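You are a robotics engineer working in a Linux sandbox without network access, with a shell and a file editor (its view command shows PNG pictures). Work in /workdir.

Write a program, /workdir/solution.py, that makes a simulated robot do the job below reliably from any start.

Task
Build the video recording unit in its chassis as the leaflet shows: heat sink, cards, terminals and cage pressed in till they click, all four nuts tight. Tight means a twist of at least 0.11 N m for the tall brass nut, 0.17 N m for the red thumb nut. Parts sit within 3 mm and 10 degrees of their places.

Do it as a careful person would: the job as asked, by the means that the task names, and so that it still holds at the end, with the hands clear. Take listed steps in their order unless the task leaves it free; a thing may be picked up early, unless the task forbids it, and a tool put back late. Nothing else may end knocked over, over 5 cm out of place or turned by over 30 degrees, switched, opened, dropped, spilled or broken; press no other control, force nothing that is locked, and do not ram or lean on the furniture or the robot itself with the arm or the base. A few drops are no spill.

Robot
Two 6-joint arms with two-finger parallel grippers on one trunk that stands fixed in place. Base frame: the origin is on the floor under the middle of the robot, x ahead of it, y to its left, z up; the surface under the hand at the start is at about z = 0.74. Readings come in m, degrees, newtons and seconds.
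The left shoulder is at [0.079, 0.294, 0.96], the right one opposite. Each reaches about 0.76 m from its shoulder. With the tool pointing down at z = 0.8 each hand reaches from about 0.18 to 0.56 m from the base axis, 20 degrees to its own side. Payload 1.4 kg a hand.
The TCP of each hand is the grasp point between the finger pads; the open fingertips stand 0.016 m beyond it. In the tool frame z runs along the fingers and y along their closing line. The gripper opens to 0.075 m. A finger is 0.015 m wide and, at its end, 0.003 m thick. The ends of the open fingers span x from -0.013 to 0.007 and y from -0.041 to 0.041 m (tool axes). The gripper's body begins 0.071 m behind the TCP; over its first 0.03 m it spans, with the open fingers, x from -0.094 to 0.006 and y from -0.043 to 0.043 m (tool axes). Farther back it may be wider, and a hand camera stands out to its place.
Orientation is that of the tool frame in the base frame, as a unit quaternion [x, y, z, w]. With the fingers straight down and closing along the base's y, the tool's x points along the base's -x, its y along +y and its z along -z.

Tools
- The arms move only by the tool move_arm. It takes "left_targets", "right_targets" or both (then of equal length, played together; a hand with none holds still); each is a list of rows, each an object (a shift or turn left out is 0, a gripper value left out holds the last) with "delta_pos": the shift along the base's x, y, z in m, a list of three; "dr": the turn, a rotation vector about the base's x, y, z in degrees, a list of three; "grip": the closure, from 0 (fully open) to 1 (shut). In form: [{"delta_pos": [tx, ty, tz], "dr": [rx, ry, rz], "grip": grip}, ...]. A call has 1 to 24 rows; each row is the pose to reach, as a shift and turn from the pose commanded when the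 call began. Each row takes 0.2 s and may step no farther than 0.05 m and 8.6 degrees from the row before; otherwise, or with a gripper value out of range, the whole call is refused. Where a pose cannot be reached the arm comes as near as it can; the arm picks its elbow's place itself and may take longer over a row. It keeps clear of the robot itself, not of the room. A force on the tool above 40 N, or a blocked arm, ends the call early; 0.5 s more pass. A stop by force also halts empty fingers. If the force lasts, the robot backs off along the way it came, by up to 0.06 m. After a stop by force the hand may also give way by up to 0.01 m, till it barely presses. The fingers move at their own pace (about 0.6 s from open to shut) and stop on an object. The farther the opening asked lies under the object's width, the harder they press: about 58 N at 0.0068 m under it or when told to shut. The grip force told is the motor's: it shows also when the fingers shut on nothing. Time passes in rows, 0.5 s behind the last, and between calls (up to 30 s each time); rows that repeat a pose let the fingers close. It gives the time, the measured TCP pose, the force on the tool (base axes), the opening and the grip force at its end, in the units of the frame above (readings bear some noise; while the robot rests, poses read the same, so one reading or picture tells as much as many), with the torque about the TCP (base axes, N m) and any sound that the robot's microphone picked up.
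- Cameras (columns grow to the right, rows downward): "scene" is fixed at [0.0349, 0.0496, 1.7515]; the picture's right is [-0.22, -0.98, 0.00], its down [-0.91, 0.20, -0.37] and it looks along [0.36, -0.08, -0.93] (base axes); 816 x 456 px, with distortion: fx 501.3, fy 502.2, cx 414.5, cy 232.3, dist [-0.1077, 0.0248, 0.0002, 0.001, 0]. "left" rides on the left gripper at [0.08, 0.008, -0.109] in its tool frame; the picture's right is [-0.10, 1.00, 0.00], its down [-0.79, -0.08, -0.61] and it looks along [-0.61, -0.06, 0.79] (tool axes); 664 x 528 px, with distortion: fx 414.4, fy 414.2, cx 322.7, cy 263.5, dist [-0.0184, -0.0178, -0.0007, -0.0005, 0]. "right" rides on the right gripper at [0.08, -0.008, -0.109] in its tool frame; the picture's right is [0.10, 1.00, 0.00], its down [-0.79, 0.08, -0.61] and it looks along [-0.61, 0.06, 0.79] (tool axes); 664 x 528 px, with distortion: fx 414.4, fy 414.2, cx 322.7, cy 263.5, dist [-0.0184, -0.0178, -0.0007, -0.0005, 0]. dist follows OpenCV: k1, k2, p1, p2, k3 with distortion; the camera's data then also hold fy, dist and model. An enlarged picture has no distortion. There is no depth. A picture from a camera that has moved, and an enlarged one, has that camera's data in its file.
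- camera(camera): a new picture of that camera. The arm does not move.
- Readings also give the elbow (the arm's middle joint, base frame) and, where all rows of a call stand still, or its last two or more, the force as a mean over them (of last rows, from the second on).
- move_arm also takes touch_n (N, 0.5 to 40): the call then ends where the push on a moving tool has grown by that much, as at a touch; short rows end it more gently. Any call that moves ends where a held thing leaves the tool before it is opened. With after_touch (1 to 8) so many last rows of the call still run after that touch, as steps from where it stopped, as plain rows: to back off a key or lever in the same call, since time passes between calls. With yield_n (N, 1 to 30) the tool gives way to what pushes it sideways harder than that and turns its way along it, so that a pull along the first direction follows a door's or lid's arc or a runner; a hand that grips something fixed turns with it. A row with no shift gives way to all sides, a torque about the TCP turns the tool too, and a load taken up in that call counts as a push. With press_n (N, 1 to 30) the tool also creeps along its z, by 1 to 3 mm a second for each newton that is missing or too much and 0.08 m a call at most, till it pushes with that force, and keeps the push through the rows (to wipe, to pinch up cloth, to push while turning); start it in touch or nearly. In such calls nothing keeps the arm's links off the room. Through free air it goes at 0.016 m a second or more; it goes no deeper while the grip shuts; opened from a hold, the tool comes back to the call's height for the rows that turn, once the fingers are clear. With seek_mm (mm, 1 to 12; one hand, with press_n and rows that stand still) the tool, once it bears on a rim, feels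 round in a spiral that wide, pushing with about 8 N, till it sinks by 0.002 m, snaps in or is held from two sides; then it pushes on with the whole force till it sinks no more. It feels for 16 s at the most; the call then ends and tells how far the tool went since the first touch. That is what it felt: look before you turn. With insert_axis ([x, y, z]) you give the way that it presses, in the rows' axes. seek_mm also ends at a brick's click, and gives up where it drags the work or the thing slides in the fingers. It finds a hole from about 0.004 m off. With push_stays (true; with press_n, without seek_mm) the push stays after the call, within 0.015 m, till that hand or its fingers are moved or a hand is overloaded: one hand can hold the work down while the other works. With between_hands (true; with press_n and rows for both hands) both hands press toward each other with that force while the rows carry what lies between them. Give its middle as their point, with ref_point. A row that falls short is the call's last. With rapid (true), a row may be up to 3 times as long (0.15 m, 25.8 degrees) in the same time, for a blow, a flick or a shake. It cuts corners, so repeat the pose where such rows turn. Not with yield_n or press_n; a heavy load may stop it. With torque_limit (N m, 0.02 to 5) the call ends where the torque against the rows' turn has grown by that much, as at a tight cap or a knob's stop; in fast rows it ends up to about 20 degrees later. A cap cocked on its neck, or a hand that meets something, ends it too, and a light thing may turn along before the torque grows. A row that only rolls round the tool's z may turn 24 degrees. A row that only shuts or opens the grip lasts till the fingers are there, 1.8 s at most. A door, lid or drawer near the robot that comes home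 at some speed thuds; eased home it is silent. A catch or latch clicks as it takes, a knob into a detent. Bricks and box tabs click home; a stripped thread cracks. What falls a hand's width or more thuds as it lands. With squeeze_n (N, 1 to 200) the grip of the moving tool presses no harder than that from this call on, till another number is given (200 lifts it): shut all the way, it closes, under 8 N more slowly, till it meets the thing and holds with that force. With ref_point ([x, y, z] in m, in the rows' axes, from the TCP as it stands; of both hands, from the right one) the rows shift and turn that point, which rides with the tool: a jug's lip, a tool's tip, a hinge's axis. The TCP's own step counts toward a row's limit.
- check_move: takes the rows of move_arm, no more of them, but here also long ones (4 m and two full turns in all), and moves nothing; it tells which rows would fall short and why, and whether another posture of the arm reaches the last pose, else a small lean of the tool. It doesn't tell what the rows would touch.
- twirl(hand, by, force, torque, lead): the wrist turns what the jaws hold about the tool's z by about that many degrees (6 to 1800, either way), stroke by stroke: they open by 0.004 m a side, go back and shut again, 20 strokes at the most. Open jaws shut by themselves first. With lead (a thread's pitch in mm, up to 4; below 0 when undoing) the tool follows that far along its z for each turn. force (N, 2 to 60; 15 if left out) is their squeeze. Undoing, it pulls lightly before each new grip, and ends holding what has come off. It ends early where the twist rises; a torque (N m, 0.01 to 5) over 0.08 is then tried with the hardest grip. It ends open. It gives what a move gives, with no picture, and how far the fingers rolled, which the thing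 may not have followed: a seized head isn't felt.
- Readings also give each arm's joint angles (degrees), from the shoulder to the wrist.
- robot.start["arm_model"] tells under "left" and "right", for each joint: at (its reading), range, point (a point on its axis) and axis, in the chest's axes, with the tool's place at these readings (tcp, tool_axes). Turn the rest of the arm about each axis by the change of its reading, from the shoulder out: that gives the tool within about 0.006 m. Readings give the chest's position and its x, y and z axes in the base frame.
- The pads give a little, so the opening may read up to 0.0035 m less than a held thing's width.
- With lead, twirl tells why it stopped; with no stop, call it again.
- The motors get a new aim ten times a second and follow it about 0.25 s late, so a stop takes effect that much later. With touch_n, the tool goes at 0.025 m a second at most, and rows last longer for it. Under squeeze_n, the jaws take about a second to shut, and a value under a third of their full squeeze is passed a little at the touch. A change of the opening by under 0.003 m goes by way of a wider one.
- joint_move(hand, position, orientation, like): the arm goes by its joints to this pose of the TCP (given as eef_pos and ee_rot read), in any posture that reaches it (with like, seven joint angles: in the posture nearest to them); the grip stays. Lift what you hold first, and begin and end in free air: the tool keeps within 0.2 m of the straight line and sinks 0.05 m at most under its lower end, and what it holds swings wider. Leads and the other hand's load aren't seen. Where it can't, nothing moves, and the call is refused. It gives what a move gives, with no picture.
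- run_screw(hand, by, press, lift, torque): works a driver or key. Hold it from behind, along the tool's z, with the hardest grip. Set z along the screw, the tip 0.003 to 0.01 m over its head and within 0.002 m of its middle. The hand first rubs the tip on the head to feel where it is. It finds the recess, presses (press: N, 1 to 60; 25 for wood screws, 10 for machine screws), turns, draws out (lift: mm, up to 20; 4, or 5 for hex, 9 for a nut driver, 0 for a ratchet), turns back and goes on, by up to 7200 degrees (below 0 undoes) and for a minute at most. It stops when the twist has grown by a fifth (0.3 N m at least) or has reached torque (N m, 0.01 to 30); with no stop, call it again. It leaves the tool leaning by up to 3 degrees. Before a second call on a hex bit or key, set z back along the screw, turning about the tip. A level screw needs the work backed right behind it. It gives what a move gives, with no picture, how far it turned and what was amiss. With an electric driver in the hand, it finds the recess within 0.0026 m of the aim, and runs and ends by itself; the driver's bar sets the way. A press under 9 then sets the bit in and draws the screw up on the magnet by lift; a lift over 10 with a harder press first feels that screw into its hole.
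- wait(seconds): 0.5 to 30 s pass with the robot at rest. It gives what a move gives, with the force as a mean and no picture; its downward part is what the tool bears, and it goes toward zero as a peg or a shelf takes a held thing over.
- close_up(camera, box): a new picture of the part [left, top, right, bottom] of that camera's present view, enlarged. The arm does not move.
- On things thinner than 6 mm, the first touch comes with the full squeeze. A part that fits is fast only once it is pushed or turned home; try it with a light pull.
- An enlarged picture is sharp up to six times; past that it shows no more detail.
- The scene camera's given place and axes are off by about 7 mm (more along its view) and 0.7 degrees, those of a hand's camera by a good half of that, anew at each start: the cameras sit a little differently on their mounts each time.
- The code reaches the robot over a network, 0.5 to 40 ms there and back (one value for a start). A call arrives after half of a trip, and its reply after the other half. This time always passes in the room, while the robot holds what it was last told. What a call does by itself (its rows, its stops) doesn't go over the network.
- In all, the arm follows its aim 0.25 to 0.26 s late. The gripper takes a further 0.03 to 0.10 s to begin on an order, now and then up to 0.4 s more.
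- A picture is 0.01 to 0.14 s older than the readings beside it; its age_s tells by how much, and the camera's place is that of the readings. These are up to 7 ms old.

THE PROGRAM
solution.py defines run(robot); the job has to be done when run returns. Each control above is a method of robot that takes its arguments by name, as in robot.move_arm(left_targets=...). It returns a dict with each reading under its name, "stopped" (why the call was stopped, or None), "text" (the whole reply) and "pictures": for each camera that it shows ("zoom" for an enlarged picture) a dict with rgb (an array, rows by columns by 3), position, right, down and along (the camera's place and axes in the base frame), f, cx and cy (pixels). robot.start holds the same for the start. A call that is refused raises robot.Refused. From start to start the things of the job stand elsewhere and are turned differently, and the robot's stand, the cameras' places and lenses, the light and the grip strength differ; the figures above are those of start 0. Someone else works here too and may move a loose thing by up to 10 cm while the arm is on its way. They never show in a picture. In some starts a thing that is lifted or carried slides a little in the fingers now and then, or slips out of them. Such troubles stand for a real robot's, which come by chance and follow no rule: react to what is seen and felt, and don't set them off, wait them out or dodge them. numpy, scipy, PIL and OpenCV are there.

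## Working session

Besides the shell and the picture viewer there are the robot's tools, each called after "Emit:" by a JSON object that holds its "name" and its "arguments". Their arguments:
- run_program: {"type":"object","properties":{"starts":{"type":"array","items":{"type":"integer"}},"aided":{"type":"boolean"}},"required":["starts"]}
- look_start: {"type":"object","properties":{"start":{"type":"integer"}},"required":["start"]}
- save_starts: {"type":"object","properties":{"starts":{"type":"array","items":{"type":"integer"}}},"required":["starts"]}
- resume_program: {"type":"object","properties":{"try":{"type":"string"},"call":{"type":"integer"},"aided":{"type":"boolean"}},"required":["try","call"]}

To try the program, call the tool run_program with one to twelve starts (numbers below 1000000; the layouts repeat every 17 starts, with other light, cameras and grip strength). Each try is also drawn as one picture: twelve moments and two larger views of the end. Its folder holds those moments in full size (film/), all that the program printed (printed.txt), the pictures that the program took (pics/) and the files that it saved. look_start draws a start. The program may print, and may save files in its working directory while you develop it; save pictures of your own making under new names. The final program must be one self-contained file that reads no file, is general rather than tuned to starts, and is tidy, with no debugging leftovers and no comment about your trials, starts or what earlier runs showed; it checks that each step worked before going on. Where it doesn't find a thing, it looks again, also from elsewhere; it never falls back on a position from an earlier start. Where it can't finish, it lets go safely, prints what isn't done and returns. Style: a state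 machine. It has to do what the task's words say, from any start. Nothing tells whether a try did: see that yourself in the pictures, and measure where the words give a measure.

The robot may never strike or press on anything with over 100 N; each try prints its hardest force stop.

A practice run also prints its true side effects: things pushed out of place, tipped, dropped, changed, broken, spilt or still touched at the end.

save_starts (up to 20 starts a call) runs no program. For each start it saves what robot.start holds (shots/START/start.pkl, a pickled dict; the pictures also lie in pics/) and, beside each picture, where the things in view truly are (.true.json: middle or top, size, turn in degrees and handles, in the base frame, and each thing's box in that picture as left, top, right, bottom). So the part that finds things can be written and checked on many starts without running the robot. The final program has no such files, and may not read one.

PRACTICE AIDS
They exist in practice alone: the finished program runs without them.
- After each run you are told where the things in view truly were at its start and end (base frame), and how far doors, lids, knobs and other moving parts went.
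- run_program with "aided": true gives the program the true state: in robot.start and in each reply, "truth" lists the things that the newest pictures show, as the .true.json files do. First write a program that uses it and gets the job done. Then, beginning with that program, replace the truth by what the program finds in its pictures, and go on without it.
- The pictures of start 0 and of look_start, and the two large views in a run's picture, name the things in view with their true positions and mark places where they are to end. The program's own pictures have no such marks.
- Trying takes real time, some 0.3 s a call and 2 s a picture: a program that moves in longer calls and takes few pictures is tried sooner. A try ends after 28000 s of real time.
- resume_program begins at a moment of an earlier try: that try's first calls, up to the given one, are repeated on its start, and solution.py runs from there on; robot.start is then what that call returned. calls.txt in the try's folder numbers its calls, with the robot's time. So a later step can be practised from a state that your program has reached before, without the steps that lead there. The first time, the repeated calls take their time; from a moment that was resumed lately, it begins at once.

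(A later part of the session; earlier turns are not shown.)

```bash
cd /workdir && cat src/i_search.py src/c_vision.py
```

```text
# ---------------------------------------------------------------------------------------------- finding the parts

CELLS, SHIFTS, FINE, SPINS = 10, 8, 4, 24
HALF_TURN = [np.eye(3), spin(180 * Z)]
SYMMETRIES = {"heat sink": HALF_TURN, "power card": HALF_TURN, "memory card": HALF_TURN, "filter": HALF_TURN,
              "terminal": HALF_TURN, "cage": HALF_TURN, "disk": HALF_TURN, "coin cell": HALF_TURN,
              "fan": [R @ spin(a * X) for R in HALF_TURN for a in (0, 90, 180, 270)]}
ROUND = {"brass nut": Z, "red nut": Z, "coin cell": Y}
ALWAYS_UPRIGHT = ("board", "lid")


def facing(direction):
    """A rotation whose z axis is the given direction."""
    return spin(swing(Z, direction))


def sight_lines(kind):
    """Directions from which a part looks different (its own frame)."""
    if kind in ROUND:
        return [spin(a * X) @ Z for a in range(0, 181, 12)]
    k = np.arange(170) + 0.5
    z = 1 - 2 * k / len(k)
    lines = np.c_[np.sqrt(1 - z * z)[:, None] * np.c_[np.cos(2.39996 * k), np.sin(2.39996 * k)], z]
    merit = np.array([lines @ R.T @ (0.3, 0.5, 0.8) for R in SYMMETRIES.get(kind, HALF_TURN[:1])])
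    return lines[(merit[0] > merit.max(0) - 0.12) & ((z > 0.2) | (kind not in ALWAYS_UPRIGHT))]


@functools.lru_cache(3)
def templates(kind):
    """Rotations of a part relative to a camera, and for each the edges and colours that it shows, cell by cell."""
    model, side = MODELS[kind], 2 * CELLS + 3
    cell, distance = model.radius / CELLS, max(280, 4 * model.radius)
    grid = np.array([(u, v, 0) for u in np.arange(-CELLS, CELLS, 0.7) for v in np.arange(-CELLS, CELLS, 0.7)])
    rotations, blocks = [], []
    turns = np.array([spin(a * Z) for a in np.arange(SPINS) * 360 / SPINS])
    for line in sight_lines(kind):
        R, eye = facing(-line), model.middle + distance * line
        p, t = model.outline(eye)
        keep = ~model.hides(eye, p)
        p, t = (p[keep] - model.middle) @ R, t[keep] @ R
        names = model.colours_seen(eye, model.middle + cell * grid @ R.T)
        places = np.vstack([p * distance / (distance + p[:, 2:]) / cell, grid[names != ""]])
        weights = np.r_[np.hypot(t[:, 0], t[:, 1]) * model.step / cell, np.full(len(places) - len(p), 0.49)]
        normals = np.arctan2(t[:, 0], -t[:, 1]) / np.pi + 2 * np.arange(SPINS)[:, None] / SPINS
        planes = np.c_[np.round(normals * DIRECTIONS).astype(int) % DIRECTIONS,
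                       np.tile([DIRECTIONS + COLOURS.index(n) for n in names[names != ""]], (SPINS, 1))]
        u, v = np.clip(np.round(places @ turns[:, :2].transpose(0, 2, 1)).astype(int) + CELLS + 1, 0, side - 1).T
        rows = np.broadcast_to(np.arange(SPINS)[:, None], planes.shape)
        block_ = sparse.csr_matrix((np.tile(weights, SPINS).astype(np.float32),
                                    (rows.ravel(), ((planes * side + v.T) * side + u.T).ravel())),
                                   (SPINS, (DIRECTIONS + len(COLOURS)) * side * side))
        block_.data = np.minimum(block_.data, np.where(block_.indices < DIRECTIONS * side * side, 1, 2)).astype(np.float32)
        blocks.append(block_)
        rotations.append(turns @ R.T)
    return np.vstack(rotations), sparse.vstack(blocks).tocsr()


def hidden(view, pixels, covers, depth):
    """Which pixels are outside the picture or show one of the covers nearer than depth."""
    eye, ends = view.T[:3, 3], view.T[:3, 3] + depth * view.rays(pixels)
    result = ~view.inside(pixels, 0)
    for model, T in covers:
        result |= model.hides(apply(inv(T), eye), apply(inv(T), ends), model.halo)
    return result


def rough_poses(kind, view, place, covers, white, count):
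    """The poses near a place that best explain the edges and colours there, whichever way up."""
    model, eye = MODELS[kind], view.T[:3, 3]
    cell, distance, side = model.radius / CELLS, np.linalg.norm(place - eye), 2 * (CELLS + SHIFTS) + 3
    R = view.T[:3, :3] @ facing(view.T[:3, :3].T @ (place - eye))
    patch_ = view.redrawn(R, FINE * distance / cell, FINE * side)
    J = patch_.tensor(0)
    planes = [edge_strength(J, k * np.pi / DIRECTIONS) for k in range(DIRECTIONS)]
    planes = [cv2.dilate(p, np.ones((5, 5))) for p in planes]
    planes = np.dstack([p - 0.15 - 0.5 * cv2.blur(p, (31, 31)) for p in planes] + [COLOUR_WEIGHT * colour_odds(patch_.rgb, white)])
    planes = planes.reshape(side, FINE, side, FINE, -1).mean((1, 3))
    centres = FINE * np.stack(np.meshgrid(np.arange(side), np.arange(side)), -1).reshape(-1, 2) + (FINE - 1) / 2
    pixels = view.pixels(eye + 100 * patch_.rays(centres))
    planes[hidden(view, pixels, covers, (place - eye) @ view.T[:3, 2]).reshape(side, side)] = 0
    windows = np.lib.stride_tricks.sliding_window_view(planes.transpose(2, 0, 1), (2 * SHIFTS + 1,) * 2, (1, 2))
    rotations, matrix = templates(kind)
    scores = matrix @ windows.reshape(-1, (2 * SHIFTS + 1) ** 2).astype(np.float32)
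    rotations, best = R @ rotations, scores.max(1)
    lean = np.degrees(np.arccos(np.clip(np.abs(rotations[:, 2]).max(1), 0, 1)))
    merit = best - 0.004 * best.max() * np.maximum(lean - 8, 0)
    if kind in ALWAYS_UPRIGHT:
        merit[rotations[:, 2, 2] < 0.85] = -np.inf
    poses = []
    while len(poses) < count and np.isfinite(merit.max()):
        k = merit.argmax()
        dv, du = np.divmod(scores[k].argmax(), 2 * SHIFTS + 1)
        middle = place + cell * R @ (du - SHIFTS, dv - SHIFTS, 0)
        poses.append(pose(middle - rotations[k] @ model.middle, rotations[k]))
        merit[likeness(kind, rotations, rotations[k]) < 22] = -np.inf
    return poses


def likeness(kind, rotations, R):
    """The angle between each of a stack of rotations and R, apart from turns that leave the part the same."""
    twins = np.array([R @ S for S in SYMMETRIES.get(kind, HALF_TURN[:1])])
    if kind in ROUND:
        cosines = (rotations @ ROUND[kind]) @ (twins @ ROUND[kind]).T
    else:
        cosines = (np.einsum("...ij,kij->...k", rotations, twins) - 1) / 2
    return np.degrees(np.arccos(np.clip(cosines.max(-1), -1, 1)))


def lowered(model, T, way, base):
    """The pose moved along a direction till the part touches the mat, the table or a level base."""
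    for _ in range(3):
        points = apply(T, model.skin)
        T = shifted(T, -way / way[2] * np.percentile(points[:, 2] - np.maximum(ground(points), base), 1))
    return T


def levelled(kind, T):
    """The nearest pose in which the part lies square, and the angle to it."""
    model, up = MODELS[kind], T[2, :3]
    ups = [sign * axis for axis in np.eye(3) for sign in (1, -1)]
    if kind in ROUND:
        ups = [ROUND[kind], -ROUND[kind], unit(up - (up @ ROUND[kind]) * ROUND[kind] + 1e-9 * X)]
    turn = swing(T[:3, :3] @ max(ups, key=lambda axis: axis @ up), Z)
    return turned(T, turn, apply(T, model.middle)), np.linalg.norm(turn)


def colour_match(model, T, view, covers, white):
    """The mean odds of the model's colours where it shows, and that area in squared radii and as a share."""
    eye, middle = view.T[:3, 3], apply(T, model.middle)
    steps = np.linspace(-1, 1, 41) * model.radius
    points = middle + np.stack(np.meshgrid(steps, steps, [0]), -1).reshape(-1, 3) @ facing(middle - eye).T
    names = model.colours_seen(apply(inv(T), eye), apply(inv(T), points))
    pixels = view.pixels(points[names != ""])
    shown = ~hidden(view, pixels, covers, (middle - eye) @ view.T[:3, 2])
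    if shown.sum() < 10:
        return 0.0, 0.0, 0.0
    u, v = np.round(pixels[shown]).astype(int).T
    odds = colour_odds(view.smooth()[v, u][None], white)[0]
    odds = odds[np.arange(len(u)), [COLOURS.index(n) for n in names[names != ""][shown]]]
    return float(odds.mean()), len(u) / 400, float(shown.mean())


def judged(model, found, view, covers, white):
    """Adds to a fit how well the colours agree, which share of the part shows, and a merit to compare fits by."""
    found.colour, area, found.shown = colour_match(model, found.T, view, covers, white)
    length = found.count * model.step / model.radius * max(len(model.edges()[0]) / 750, 1)
    found.merit = CELLS * (found.score - 0.3) * length + COLOUR_WEIGHT * CELLS ** 2 * found.colour * area
    return found


def blurs_for(model):
    return tuple(np.geomspace(model.radius / CELLS, max(0.22, model.radius / 150), 5))


def refined(kind, view, T, covers, white, base):
    """Fits a part that lies loose, square on the ground if the picture allows that."""
    model, eye = MODELS[kind], view.T[:3, 3]
    blurs = blurs_for(model)
    T = lowered(model, T, apply(T, model.middle) - eye, base)
    found = fit(model, [view], T, trust((10, 10, 3), 15), blurs, covers, most=250)
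    square, lean = levelled(kind, found.T)
    if lean < 25:
        square = lowered(model, square, apply(square, model.middle) - eye, base)
        prior = trust((5, 5, 3 if base > 0 else 0.5), (0.4, 0.4, 10))
        square = fit(model, [view], square, prior, blurs[2 * (lean < 4):], covers, most=250)
        found = square if square.score > found.score - 0.03 else found
    return judged(model, found, view, covers, white)


def right_way_round(view, T, covers):
    """The lid's pose or the same turned by half, whichever has the holes where the picture shows them."""
    def holes(T):
        p, t = along(MODELS["lid"].marks, 0.7)
        pixels, normals = image_normals(view, apply(T, p), t @ T[:3, :3].T)
        shown = ~hidden(view, pixels, covers, np.linalg.norm(apply(T, p[0]) - view.T[:3, 3]) - 30)
        shade = shades(view.rgb).mean(2)
        contrasts = []
        for ring_ in np.split(np.arange(len(p)), 2):
            if shown[ring_].all():
                (u, v), r = pixels[ring_].mean(0).round().astype(int), int(np.ptp(pixels[ring_], axis=0).max()) + 1
                around = shade[max(v - r, 0):v + r + 1, max(u - r, 0):u + r + 1]
                contrasts.append(np.abs(cv2.blur(around, (r // 3 + 1,) * 2) - np.median(around)).max())
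        return min(contrasts, default=0.2)

    return max((T, T @ pose(R=HALF_TURN[1])), key=holes)


def convincing(found):
    return found.score > 0.64 and found.colour > 0.05 and found.shown > 0.55 and found.score + 0.3 * found.colour > 0.8


def recognise(kind, view, place, covers, white, known=None, base=TABLE_Z):
    """The best fit of a part near a place. A known pose that still fits is only refined."""
    fits = [] if known is None else [refined(kind, view, known, covers, white, base)]
    if fits and fits[0].score > 0.7 and fits[0].colour > 0.05:
        return fits[0]
    fits += [refined(kind, view, T, covers, white, base) for T in rough_poses(kind, view, place, covers, white, 7)]
    best = max(fits, key=lambda found: found.merit)
    if kind == "lid" and (known is None or gap(best.T, known)[0] > 8 or gap(best.T, known)[1] % 175 > 10):
        best.T = right_way_round(view, best.T, covers)
    elif kind == "lid" and gap(best.T, known)[1] > 90:
        best.T = best.T @ pose(R=HALF_TURN[1])
    return best

# ------------------------------------------------------------------------------------------------------ vision

EDGE_CONTRAST, EDGE_BIAS = 0.02, 0.25
DIRECTIONS = 8
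HAND_SIZE, HAND_FOCUS, HAND_CENTRE = np.array([664, 528]), 414.4, np.array([322.7, 263.5])


# Each colour is a mixture: weight, then mean and spread of red less green, blue less green and brightness.
# All are logarithms, taken relative to the mat as the same camera shows it.
PALETTE = {
    "mat": [(1, 0, 0, -.02, .04, .03, .2)],
    "table": [(1, .56, -.03, .06, .04, .05, .22)],
    "wood": [(.25, .35, -.13, -.64, .14, .09, .44), (.75, .54, -.08, -.02, .04, .05, .32)],
    "green": [(.41, -.08, -.31, -.85, .14, .06, .34), (.59, -.03, -.21, 0, .06, .07, .24)],
    "pcb": [(.19, .08, .03, -.29, .13, .09, .45), (.81, -.31, -.2, -.54, .12, .06, .25)],
    "brass": [(.17, .76, -1.04, -.95, .07, .25, .29), (.44, .62, -.78, -.46, .04, .1, .34),
              (.07, .47, -.53, .46, .07, .11, .21), (.32, .25, -.89, -.96, .09, .19, .25)],
    "yellow": [(.79, .53, -.72, .14, .03, .2, .28), (.21, .67, -.86, -.86, .11, .18, .36)],
    "red": [(.29, .99, .21, .08, .2, .03, .24), (.26, 1.13, -.05, -.93, .24, .07, .34), (.45, 1.43, .13, -.33, .1, .05, .23)],
    "teal": [(.3, -.33, .11, -1.08, .09, .06, .29), (.39, -.57, .26, -1.24, .12, .05, .33), (.31, -.21, .26, -.22, .17, .03, .28)],
    "blue": [(1, 0, .63, -.47, .13, .14, .38)],
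    "steel": [(.16, .52, -.07, -.39, .06, .08, .31), (.62, .35, .2, -.13, .04, .05, .57), (.22, .14, .03, -.34, .15, .05, .3)],
    "black": [(.4, .29, .08, -1.09, .15, .09, .48), (.6, .37, .24, -.57, .03, .04, .31)],
    "white": [(1, .34, .15, .08, .06, .06, .44)],
    "label": [(.73, .31, .08, -.27, .1, .07, .29), (.13, .53, .13, -.55, .1, .21, .34), (.14, 1, .69, -.92, .1, .09, .23)]}
COLOURS = list(PALETTE)
TINT_LOW, TINT_STEP, TINT_BINS = np.float32([-1, -1.8, -2.2]), np.float32([0.04, 0.04, 0.25]), (75, 80, 14)
COLOUR_WEIGHT = 0.1


def shades(rgb):
    return np.log(np.asarray(rgb, np.float32) + 10)


@functools.cache
def odds_table():
    """For each tint and each colour: how much likelier the tint is for that colour than for the ground (-1 to 1)."""
    tints = TINT_LOW + TINT_STEP * (np.indices(TINT_BINS).reshape(3, -1).T + 0.5)
    chances = []
    for parts in map(np.array, PALETTE.values()):
        spread = np.hypot(parts[:, 4:], (0.03, 0.03, 0.1))
        far = (((tints[:, None] - parts[:, 1:4]) / spread) ** 2).sum(2)
        chances.append((1 + far / 6) ** -4.5 @ (parts[:, 0] / spread.prod(1)))
    chances = np.array(chances).T + 0.1
    plain = chances[:, :3] @ (0.5, 0.3, 0.1) + 0.1 * chances[:, 3:].mean(1)
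    return np.tanh(0.35 * np.log(chances / plain[:, None])).astype(np.float32)


def colour_odds(rgb, white):
    x = shades(rgb) - np.float32(white)
    tints = np.stack([x[..., 0] - x[..., 1], x[..., 2] - x[..., 1], x.mean(-1)], -1)
    bins = np.clip((tints - TINT_LOW) / TINT_STEP, 0, np.subtract(TINT_BINS, 1)).astype(np.int32)
    return odds_table()[np.ravel_multi_index(np.moveaxis(bins, -1, 0), TINT_BINS)]


def edge_strength(J, direction):
    """How clearly each pixel of a structure tensor lies on an edge whose normal has that angle (radians)."""
    across = J @ np.float32([np.cos(direction) ** 2, np.sin(2 * direction), np.sin(direction) ** 2])
    return across / (across + (2 * EDGE_CONTRAST) ** 2) * (across / (J[..., 0] + J[..., 2] + 1e-9)) ** 3


class View:
    """A pinhole picture. T is the pose of its camera in whatever frame the caller works in."""

    def __init__(self, picture, T=None):
        self.rgb = picture["rgb"]
        self.f, self.centre = picture["f"], np.array([picture["cx"], picture["cy"]])
        if "dist" in picture:
            given, wanted = (np.array([[self.f, 0, self.centre[0]], [0, fy, self.centre[1]], [0, 0, 1]])
                             for fy in (picture["fy"], self.f))
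            maps = cv2.initUndistortRectifyMap(given, np.asarray(picture["dist"]), None, wanted,
                                               self.rgb.shape[1::-1], cv2.CV_32FC1)
            self.rgb = cv2.remap(self.rgb, *maps, cv2.INTER_CUBIC, borderMode=cv2.BORDER_REPLICATE)
        self.size = np.array(self.rgb.shape[1::-1])
        self.told = pose(1000 * np.asarray(picture["position"]), Rotation.from_matrix(
            np.array([picture["right"], picture["down"], picture["along"]]).T).as_matrix())
        self.T = self.told if T is None else T
        self._tensors, self._planes = {}, {}

    def pixels(self, points):
        q = apply(inv(self.T), points)
        return self.centre + self.f * q[..., :2] / np.maximum(q[..., 2:], 1.0)

    def inside(self, pixels, margin=3):
        return ((pixels > margin) & (pixels < self.size - 1 - margin)).all(-1)

    def rays(self, pixels):
        d = (np.asarray(pixels, float) - self.centre) / self.f
        return np.concatenate([d, np.ones_like(d[..., :1])], -1) @ self.T[:3, :3].T

    def on_level(self, pixels, z):
        d = self.rays(pixels)
        return self.T[:3, 3] + d * (z - self.T[2, 3]) / np.minimum(d[..., 2:], -0.05)

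    def redrawn(self, R, f, size):
        """The picture as a camera in the same place would show it, with other axes, focal length and size."""
        other = copy.copy(self)
        other.T, other.f, other.size = pose(self.T[:3, 3], R), f, np.array([size, size])
        other.centre, other._tensors, other._planes = (other.size - 1) / 2, {}, {}
        source, target = (np.array([[v.f, 0, v.centre[0]], [0, v.f, v.centre[1]], [0, 0, 1]]) @ v.T[:3, :3].T
                          for v in (self, other))
        other.rgb = cv2.warpPerspective(cv2.GaussianBlur(self.rgb, (0, 0), max(0.4 * self.f / f, 0.3)),
                                        target @ np.linalg.inv(source), (size, size), borderMode=cv2.BORDER_REPLICATE)
        return other

    def smooth(self):
        return cv2.blur(self.rgb, (3, 3))

    def tensor(self, level):
        """The colour structure tensor of the picture, halved so many times."""
        if level not in self._tensors:
            image = np.log(self.rgb.astype(np.float32) + 25)
            for _ in range(level):
                image = cv2.pyrDown(image)
            image = cv2.GaussianBlur(image, (0, 0), 0.8 if level == 0 else 0.4)
            gx, gy = (cv2.Scharr(image, cv2.CV_32F, *d, scale=1 / 32) for d in ((1, 0), (0, 1)))
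            self._tensors[level] = np.dstack([(a * b).mean(2) for a, b in ((gx, gx), (gx, gy), (gy, gy))])
        return self._tensors[level]

    def edge_planes(self, level):
        """For each of some directions, how much more a pixel is an edge with that normal than its surroundings."""
        if level not in self._planes:
            planes = [edge_strength(self.tensor(level), k * np.pi / DIRECTIONS) for k in range(DIRECTIONS)]
            self._planes[level] = np.array([p - 0.5 * cv2.blur(p, (9, 9)) for p in planes])
        return self._planes[level]

    def crossings(self, pixels, normals, reach):
        """Edges met along each normal within reach pixels: their offsets and their strengths (0 to 1)."""
        level = int(np.clip(np.log2(max(reach, 1) / 6), 0, 3))
        scale = 2 ** level
        steps = np.arange(-np.ceil(reach / scale) - 1, np.ceil(reach / scale) + 1.1, 0.7)
        grid = (pixels[:, None] / scale + steps[:, None] * normals[:, None]).astype(np.float32)
        J = cv2.remap(self.tensor(level), grid[..., 0], grid[..., 1], cv2.INTER_CUBIC)
        nx, ny = normals[:, :1], normals[:, 1:]
        across = np.maximum(J[..., 0] * nx * nx + 2 * J[..., 1] * nx * ny + J[..., 2] * ny * ny, 1e-10)
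        share = np.clip(across / (np.abs(J[..., 0] + J[..., 2]) + 1e-9), 0, 1)
        g = np.log(across)
        before, here, after = g[:, :-2], g[:, 1:-1], g[:, 2:]
        strength = (across / (across + EDGE_CONTRAST ** 2) * share ** 4)[:, 1:-1]
        strength = np.where((here > before) & (here >= after), strength, 0)
        offset = steps[1:-1] + 0.35 * np.clip((after - before) / np.maximum(2 * here - before - after, 1e-6), -1, 1)
        best = np.argsort(-strength, axis=1)[:, :5]
        return scale * np.take_along_axis(offset, best, 1), np.take_along_axis(strength, best, 1)


def seen_edges(model, T, view, covers=(), most=600):
    """The model's edge points and tangents (model frame) that show in a view. covers: (model, pose) in front."""
    eye = apply(inv(T), view.T[:3, 3])
    p, t = model.outline(eye)
    sight = (p - eye) / np.linalg.norm(p - eye, axis=1, keepdims=True)
    keep = view.inside(view.pixels(apply(T, p))) & (np.abs((sight * t).sum(1)) < 0.97)
    keep &= apply(inv(view.T) @ T, p)[:, 2] > 20
    p, t = p[keep], t[keep]
    if len(p) > 3 * most:
        pick = np.random.default_rng(0).permutation(len(p))[:3 * most]
        p, t = p[pick], t[pick]
    for other, where in [(model, T), *covers]:
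        if len(p):
            local = inv(where) @ T
            keep = ~other.hides(apply(local, eye), apply(local, p), -0.12 if other is model else other.halo)
            p, t = p[keep], t[keep]
    return p, t


def image_normals(view, points, tangents):
    here = view.pixels(points)
    d = view.pixels(points + 0.1 * tangents) - here
    return here, d[:, ::-1] * (1, -1) / (np.linalg.norm(d, axis=1, keepdims=True) + 1e-12)


def pixel_rates(view, points, normals, about):
    """How far each point moves along its image normal for a shift (mm) and a turn (degrees) about a point."""
    q = apply(inv(view.T), points)
    g = view.f / q[:, 2:] * np.c_[normals, -(normals * q[:, :2]).sum(1) / q[:, 2]] @ view.T[:3, :3].T
    return np.c_[g, np.radians(np.cross(points - about, g))]


def nearest_crossing(offsets, strengths, now, sigma):
    """Soft choice among the edges met: the way still to go, and how much it counts."""
    w = strengths * np.exp(-0.5 * ((offsets - now[:, None]) / sigma) ** 2)
    total = w.sum(1)
    return (w * offsets).sum(1) / (total + 1e-9) - now, total / (total + 0.3)


def trust(shift, turn):
    """Information matrix of a pose known to so many mm and degrees (numbers or triples)."""
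    return np.diag(1 / np.r_[np.broadcast_to(shift, 3), np.broadcast_to(turn, 3)].astype(float) ** 2)


class Fit:
    """A pose, the share of the model's edges found there, their number and the information on the pose:
    in all, and from the pictures alone."""

    def __init__(self, T, score=0.0, count=0, info=None, seen=None):
        self.T, self.score, self.count, self.info, self.seen = T, score, count, info, seen


def fit(model, views, T, prior, blurs=(2.0, 1.0, 0.5, 0.25), covers=(), about=None, anchor=None, most=600):
    """Pulls a model onto the edges in the views, from far (blurs, in mm) to near.

    prior is the information on the pose anchor (T if none), for shifts of and turns about the point about.
    Edges may show a little outside or inside their places, so in each view the model may seem farther or nearer.
    """
    anchor = T if anchor is None else anchor
    local = model.middle if about is None else apply(inv(T), about)
    result, farther = Fit(T, info=prior), np.zeros(len(views))
    for blur in blurs:
        groups = []
        for k, view in enumerate(views):
            p, t = seen_edges(model, T, view, covers, most)
            if len(p) > 3:
                ray = (apply(T, p.mean(0)) - view.T[:3, 3]) * EDGE_BIAS / max(np.linalg.norm(p.std(0)), 6)
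                world = apply(T, p) + farther[k] * ray
                pixels, normals = image_normals(view, world, t @ T[:3, :3].T)
                sigma = max(blur * view.f / np.median(apply(inv(view.T), world)[:, 2]), 0.7)
                groups.append((k, ray, p, pixels, normals, sigma, view.crossings(pixels, normals, 3 * sigma)))
        if not groups:
            return Fit(T, info=prior)
        for _ in range(5):
            centre, found = apply(T, local), []
            H = block_diag(prior, np.eye(len(views)))
            b = -H @ np.r_[centre - apply(anchor, local), spin_of(T[:3, :3] @ anchor[:3, :3].T), farther]
            for k, ray, p, pixels, normals, sigma, (offsets, strengths) in groups:
                world = apply(T, p) + farther[k] * ray
                now = ((views[k].pixels(world) - pixels) * normals).sum(1)
                way, weight = nearest_crossing(offsets, strengths, now, sigma)
                J = pixel_rates(views[k], world, normals, centre + farther[k] * ray)
                J = np.c_[J, np.outer(J[:, :3] @ ray, np.arange(len(views)) == k)]
                w = weight / (1.5 * sigma) ** 2 * min(1.0, 150 / len(p))
                H += J.T @ (J * w[:, None])
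                b += J.T @ (w * way)
                found.append((strengths * np.exp(-0.5 * ((offsets - now[:, None]) / (1.3 * sigma)) ** 2)).max(1))
            step = 1.3 * np.linalg.solve(H, b)
            T, farther = shifted(turned(T, step[3:6], centre), step[:3]), farther + step[6:]
        found, info = np.concatenate(found), H[:6, :6] - H[:6, 6:] @ np.linalg.solve(H[6:, 6:], H[6:, :6])
        result = Fit(T, float(found.mean()), len(found), info, info - prior)
    return result


def slide(model, view, poses, reach, cell, covers=(), most=250):
    """Slides each pose across the picture by up to reach mm, in steps of about cell mm: [(score, pose)], best first."""
    depth = apply(inv(view.T) @ poses[0], model.middle)[2]
    level = int(np.clip(np.round(np.log2(cell * view.f / depth)), 0, 4))
    scale = 2 ** level
    r = int(np.ceil(reach * view.f / depth / scale))
    planes = np.pad(view.edge_planes(level), ((0, 0), (r + 1, r + 1), (r + 1, r + 1)))
    windows = np.lib.stride_tricks.sliding_window_view(planes, (2 * r + 1, 2 * r + 1), (1, 2))
    results = []
    for T in poses:
        p, t = seen_edges(model, T, view, covers, most)
        if len(p) < 12:
            continue
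        pixels, normals = image_normals(view, apply(T, p), t @ T[:3, :3].T)
        direction = np.round(np.arctan2(normals[:, 1], normals[:, 0]) / np.pi * DIRECTIONS).astype(int) % DIRECTIONS
        u, v = np.round(pixels / scale).astype(int).T + 1
        weight = np.bincount(direction)[direction] ** -0.4
        scores = np.tensordot((weight / weight.sum()).astype(np.float32), windows[direction, v, u], 1)
        dv, du = np.unravel_index(scores.argmax(), scores.shape)
        way = view.T[:3, :3] @ [du - r, dv - r, 0] * scale * np.median(apply(inv(view.T) @ T, p)[:, 2]) / view.f
        results.append((float(scores.max()), shifted(T, way)))
    return sorted(results, key=lambda item: -item[0])
```

```bash
cd /workdir && cat src/j_bench.py
```

```text
# ------------------------------------------------------------------------------------------- what lies where

# For each kind of part: how many there are, the colours that give it away and the least area (mm^2) of each.
SIGNS = {"lid": (1, {"black": 6000}), "board": (1, {"pcb": 1500}), "cage": (1, {"teal": 1500}),
         "disk": (2, {"label": 2000}), "filter": (1, {"blue": 100}), "memory card": (1, {"blue": 150}),
         "power card": (1, {"red": 40, "yellow": 40}), "fan": (1, {"black": 200}), "heat sink": (1, {"steel": 150}),
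         "coin cell": (1, {"steel": 50}), "terminal": (2, {"green": 60}), "brass nut": (2, {"brass": 60}),
         "red nut": (2, {"red": 100})}
KEPT_IN = {"disk a": "disk", "disk b": "disk", "filter": "filter", "memory card": "memory card", "coin cell": "coin cell"}
FIELD_CELL = 2.5
FIELD = np.stack(np.meshgrid(np.arange(-315, 150, FIELD_CELL), np.arange(-365, 430, FIELD_CELL), [0], indexing="ij"), -1)[:, :, 0]
CELLS_SEARCHED = FIELD[4::6, 4::6].reshape(-1, 3)
FOG = Model([box((-330, 140), (-380, 430), (0, 92), "fog")])
OFF_TABLE = Model([box((-900, TABLE_FRONT - 3), (-900, 900), (TABLE_Z - 2, TABLE_Z), "floor")])


class Thing:
    """A part, its pose in the world (in the tool's frame while it is held) and the eye that found it there.
    A part that is aloft may lie on other things, so that it takes two pictures to tell its height."""

    def __init__(self, kind, T, eye=None, aloft=False):
        self.kind, self.T, self.eye, self.aloft = kind, T, eye, aloft
        self.seated = self.located = False

    @property
    def model(self):
        return MODELS[self.kind]

    @property
    def middle(self):
        return apply(self.T, self.model.middle)


def silhouettes(view, covers):
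    """The pixels that these models take up."""
    mask = np.zeros(view.size[::-1], np.uint8)
    for model, T in covers:
        local = inv(view.T) @ T
        for solid in model.solids:
            q = apply(local, solid.corners)
            front, behind = q[q[:, 2] > 15], q[q[:, 2] <= 15]
            if len(front):
                a, b = np.repeat(front, len(behind), 0), np.tile(behind, (len(front), 1))
                q = np.vstack([front, a + (b - a) * (a[:, 2:] - 15) / (a[:, 2:] - b[:, 2:])])
                cv2.fillConvexPoly(mask, cv2.convexHull((view.centre + view.f * q[:, :2] / q[:, 2:]).astype(np.int32)), 1)
    return cv2.dilate(mask, np.ones((7, 7))) > 0


def on_field(view, image, z):
    """A picture's values at the cells of the field, taken at that height; 0 outside the picture."""
    return cv2.remap(np.float32(image), np.float32(view.pixels(FIELD + z * Z)), None, cv2.INTER_LINEAR)


def leads(kind, view, odds, free, base=0.0, apart=1.7):
    """The places where the colours of a kind of part show, the likeliest first, so many of its radii apart."""
    model = MODELS[kind]
    z = base + min(model.high[2] / 2, 8 if model.radius < 60 else 40)
    size = int(1.3 * model.radius / FIELD_CELL) | 1
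    strength = np.min([cv2.boxFilter(on_field(view, np.clip(2.5 * odds[..., COLOURS.index(colour)] - 0.75, 0, 1) * free, z),
                                     -1, (size, size), normalize=False) * FIELD_CELL ** 2 / area
                       for colour, area in SIGNS[kind][1].items()], 0)
    strength = cv2.blur(strength, (size // 2 | 1,) * 2)
    places = []
    while strength.max() > 1 and len(places) < 150:
        place = FIELD[np.unravel_index(strength.argmax(), strength.shape)]
        places.append(place + z * Z)
        strength[np.linalg.norm(FIELD - place, axis=2) < apart * model.radius] = 0
    return places


def around(place, radius):
    return place + radius * np.vstack([np.eye(3), -np.eye(3)])


def overlap(a, b):
    """Whether one part, as the eye that found it saw it, lies mostly within the outline of another."""
    return a.eye is not None and b.model.hides(apply(inv(b.T), a.eye), apply(inv(b.T) @ a.T, a.model.skin), 4).mean() > 0.7


class Bench:
    """The parts that are known to lie on the table or to sit in the unit."""

    def __init__(self, kit):
        self.trunk = inv(kit)
        self.things = [Thing(kind, pose((*HOLDERS[holder][0], 0))) for holder, kind in KEPT_IN.items()]
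        self.looks, self.misses, self.cache = [], [], {}

    def loose(self, kind):
        return [thing for thing in self.things if thing.kind == kind and not thing.seated]

    def missing(self, kind):
        return SIGNS[kind][0] - sum(thing.kind == kind for thing in self.things)

    def forget(self, thing):
        """A part is gone from its place, so what earlier pictures covered counts no more."""
        self.things, self.looks = [other for other in self.things if other is not thing], []

    def remembered(self, name, things, make):
        key = [(thing.kind, thing.T.tobytes()) for thing in things]
        if self.cache.get(name, [None])[0] != key:
            self.cache.pop(name, None)
            self.cache[name] = key, make([(thing.model, thing.T) for thing in things])
        return self.cache[name][1]

    def relief(self, but=None):
        return self.remembered(("relief", but is None), [thing for thing in self.things if thing is not but],
                               lambda models: Relief([*models, (TRUNK, self.trunk)]))

    def fog(self):
        """The relief to keep to while parts may lie anywhere."""
        return self.remembered("fog", [thing for thing in self.things if thing.seated],
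                               lambda models: Relief([*models, (FOG, HERE), (TRUNK, self.trunk)]))

    def unit(self):
        """The mat and the chassis with what has been built in."""
        def joined(models):
            return Model(KIT.solids + [solid.moved(T) for model, T in models for solid in model.solids],
                         [apply(T, mark) for model, T in models for mark in model.marks], 2.0)

        return self.remembered("unit", [thing for thing in self.things if thing.seated], joined)

    def covers(self, eye, place, radius, but=None):
        """The pieces of things that may stand between the eye and a ball."""
        covers = []
        for model, T in [(CHASSIS, HERE), (FIXTURES, HERE), (TRUNK_SEEN, self.trunk)] + [
                (thing.model, thing.T) for thing in self.things if thing is not but]:
            middles, way = apply(T, model.balls[0]) - eye, place - eye
            share = np.clip(middles @ way / (way @ way), 0, 1)
            near = np.linalg.norm(middles - np.outer(share, way), axis=1) < model.balls[1] + radius * share + 3
            if near.any():
                covers.append((Model([solid for solid, keep in zip(model.solids, near) if keep], halo=0.4), T))
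        return covers

    def look(self, arm, points=None):
        """A picture, enlarged to some points if any are given, with its pose corrected by the fixed things in sight."""
        view = arm.picture()
        views = [view] if points is None else [view, arm.picture(points)]
        score = register(arm, views, [(thing.model, thing.T) for thing in self.things if not thing.seated], self.unit())
        if score and len(arm.whites) < 5:
            plain = ~silhouettes(view, [*arm.cover(), (FIXTURES, HERE), *self.solid_things()])
            plain = (on_field(view, plain, 0) > 0.99) & (ground(FIELD) == 0)
            if plain.sum() > 1500:
                arm.whites.append(np.median(shades(on_field(view, view.rgb, 0)[plain]), 0))
        return views[-1], score

    def solid_things(self):
        return [(CHASSIS, HERE), (SURROUNDINGS, HERE), (TRUNK_SEEN, self.trunk)] + [(thing.model, thing.T) for thing in self.things]

    def base(self, place, radius, but=None):
        """The height of what a part at this place would lie on, if that is not the mat or the table."""
        heights = self.relief(but).height(ring(place, 0.5 * radius))
        return float(np.median(heights)) if np.median(heights) > 2 else TABLE_Z

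    def identify(self, arm, view, kind, place, known=None, base=TABLE_Z):
        """The best fit of a part near a place."""
        model = MODELS[kind]
        covers = arm.cover() + self.covers(view.T[:3, 3], place, 1.5 * model.radius, known)
        if known and known.located:
            found = judged(model, fit(model, [view], known.T, trust(1.5, 2), blurs_for(model)[1:], covers), view, covers, arm.white)
        else:
            found = recognise(kind, view, place, covers, arm.white, known and known.T, base)
        snap(f"{kind} {found.score:.2f} c{found.colour:.2f} s{found.shown:.2f}", view, [(model, found.T)], covers)  #d
        return found

    def triangulate(self, thing, views, whites):
        """The best fit of a part to two pictures from different sides, at whatever height it lies."""
        model, starts = thing.model, [thing.T]
        covers = [self.covers(view.T[:3, 3], thing.middle, 1.5 * model.radius, thing) for view in views]
        for k, view in enumerate(views):
            T = recognise(thing.kind, view, thing.middle, covers[k], whites[k], None, self.base(thing.middle, model.radius, thing)).T
            way = unit(apply(T, model.middle) - view.T[:3, 3])
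            poses = [shifted(T, d * way) for d in np.arange(-21, 22, 1.5)]
            starts += [T for _, T in slide(model, views[1 - k], poses, 1.2, 0.6, covers[1 - k])[:1]]
        fits = [fit(model, views, T, trust(8, 10), blurs_for(model), covers[0] + covers[1]) for T in starts]
        best = max(fits, key=lambda found: found.score + 0.03 * (found is fits[0]))
        for k, view in enumerate(views):  #d
            snap(f"two views {best.score:.2f}", view, [(model, best.T)], covers[k])  #d
        return max((judged(model, copy.copy(best), *each) for each in zip(views, covers, whites)), key=lambda found: found.colour)

    def rummage(self, arm, view, kind, near):
        """Seeks a lost part on top of the unit, the holders and the other parts. Tells whether it was found."""
        radius = MODELS[kind].radius
        alike = [thing for thing in self.things if thing.kind == kind]
        taken = silhouettes(view, [*arm.cover(), (OFF_TABLE, HERE), (SURROUNDINGS, HERE), (TRUNK_SEEN, self.trunk)]
                            + [(thing.model, thing.T) for thing in alike])
        level = max(self.base(near, 60), 0)
        places = leads(kind, view, colour_odds(view.smooth(), arm.white), ~taken, level, 1.0)
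        for place in sorted(places, key=lambda place: np.linalg.norm((place - near)[:2]))[:24]:
            if in_picture(arm, arm.T[None], around(place, 0.5 * radius)).mean() > 0.6:
                base = self.base(place, radius)
                found = self.identify(arm, arm.picture(around(place, 1.5 * radius + 6)), kind, place, base=base)
                thing = Thing(kind, found.T, view.T[:3, 3], True)
                debug(f"  rummage {kind} at {place.round()}: {found.score:.2f} c{found.colour:.2f} s{found.shown:.2f}")  #d
                if convincing(found) and not self.refuted(thing) and not any(overlap(thing, other) for other in alike):
                    self.things.append(thing)
                    return True
        return False

    def refuted(self, thing):
        """Whether a closer look has shown twice that such a part does not lie there."""
        return sum(kind == thing.kind and np.linalg.norm(place - thing.middle) < 10 for kind, place in self.misses) > 1

    def examine(self, arm, view):
        """Follows up the leads to missing parts in a picture, and notes what the picture has covered."""
        odds, zooms, open_leads = colour_odds(view.smooth(), arm.white), [], []
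        taken = silhouettes(view, [*arm.cover(), (OFF_TABLE, HERE), *self.solid_things()])
        for kind in SIGNS:
            radius = MODELS[kind].radius
            for place in leads(kind, view, odds, ~taken)[:self.missing(kind) + 1] if self.missing(kind) > 0 else ():
                if self.missing(kind) == 0 or np.linalg.norm(place - view.T[:3, 3]) > 480 + radius:
                    continue
                if not in_picture(arm, arm.T[None], around(place, 0.5 * radius)).mean() > 0.6:
                    open_leads.append(place)
                    continue
                if not any(np.linalg.norm(place - spot) < 0.4 * size and 1 <= size / radius < 1.6 for spot, size, _ in zooms[-1:]):
                    zooms.append((place, radius, arm.picture(around(place, 1.5 * radius + 6))))
                found = self.identify(arm, zooms[-1][2], kind, place)
                debug(f"  lead {kind} at {place.round()}: {found.score:.2f} c{found.colour:.2f} s{found.shown:.2f}")  #d
                if convincing(found) and self.admit(Thing(kind, found.T, view.T[:3, 3])):
                    taken |= silhouettes(view, [(MODELS[kind], found.T)])
                elif found.score > 0.5 and found.colour > 0.3:
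                    open_leads.append(place)
        seen = self.in_sight(arm, arm.T[None])[0].astype(float)
        for place in open_leads:
            seen[np.linalg.norm(CELLS_SEARCHED - place, axis=1) < 25] = -1
        self.looks.append((view.T[:3, 3], seen))

    def admit(self, thing):
        """Takes a newly found part in, unless it is only a piece of a larger one."""
        if self.refuted(thing) or any(overlap(thing, other) for other in self.things if other.model.radius >= thing.model.radius):
            return False
        self.things = [other for other in self.things if other.seated or other.model.radius > thing.model.radius
                       or not overlap(other, thing)] + [thing]
        return True

    def in_sight(self, arm, poses):
        """For each tool pose: which cells the hand's camera sees from near and from above."""
        eyes, cells = (poses @ arm.mount)[:, :3, 3], CELLS_SEARCHED + 6 * Z
        way = eyes[:, None] - cells
        distance = np.linalg.norm(way, axis=2)
        seen = in_picture(arm, poses, cells) & (distance < 470) & (way[..., 2] > 0.62 * distance)
        relief = self.relief()
        for eye, row in zip(eyes, seen):
            row[row] = relief.shows(eye, cells[row])
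        return seen

    def best_vantage(self, arm, interest, rng):
        """The tool pose that shows most of the interesting cells from a new side, and how much that is."""
        interest = interest * (self.relief().height(CELLS_SEARCHED) < 16) + 1e-9
        for _, seen in self.looks:
            interest = interest * np.choose((seen + 1).astype(int), (2, 1, 0.12))
        interest = np.minimum(interest, 6)
        targets = CELLS_SEARCHED[rng.choice(len(interest), 700, p=interest / interest.sum())]
        poses = vantages(arm, targets, (240, 400), rng, 48)[:110]
        poses = poses[self.fog().room(poses, arm.shell()) > TRANSIT_ROOM]
        poses = poses[apply(inv(self.trunk), (poses @ arm.mount)[:, :3, 3])[:, 0] > 170]
        if not len(poses):
            return None, 0.0
        worth = self.in_sight(arm, poses) * interest
        eyes = (poses @ arm.mount)[:, :3, 3]
        for eye, seen in self.looks:
            alike = np.exp(-np.linalg.norm(eyes - eye, axis=1) ** 2 / 110 ** 2)
            worth *= 1 - 0.9 * np.outer(alike, seen != 0)
        gain = worth.sum(1) / (1 + np.abs(arm.readings(poses) - arm.q).max(1) / 300)
        return poses[gain.argmax()], gain.max()

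    def side_vantage(self, arm, place, radius, eyes, rng):
        """The tool pose that best shows a place from another side than the eyes did, and how good it is."""
        poses = vantages(arm, np.tile(place, (700, 1)), (180 + radius, 270 + 1.5 * radius), rng, 45)[:120]
        poses = poses[self.fog().room(poses, arm.shell()) > TRANSIT_ROOM]
        if not len(poses):
            return None, 0.0
        points, relief = around(place, 0.7 * radius), self.relief()
        worth = in_picture(arm, poses, points).mean(1) ** 2
        for k, eye in enumerate((poses @ arm.mount)[:, :3, 3]):
            worth[k] *= (0.1 + relief.shows(eye, points + 0.3 * radius * Z).mean()) * unit(eye - place)[2]
            worth[k] *= min([angle(eye - place, other - place) for other in eyes] + [45])
        return poses[worth.argmax()], worth.max()
```

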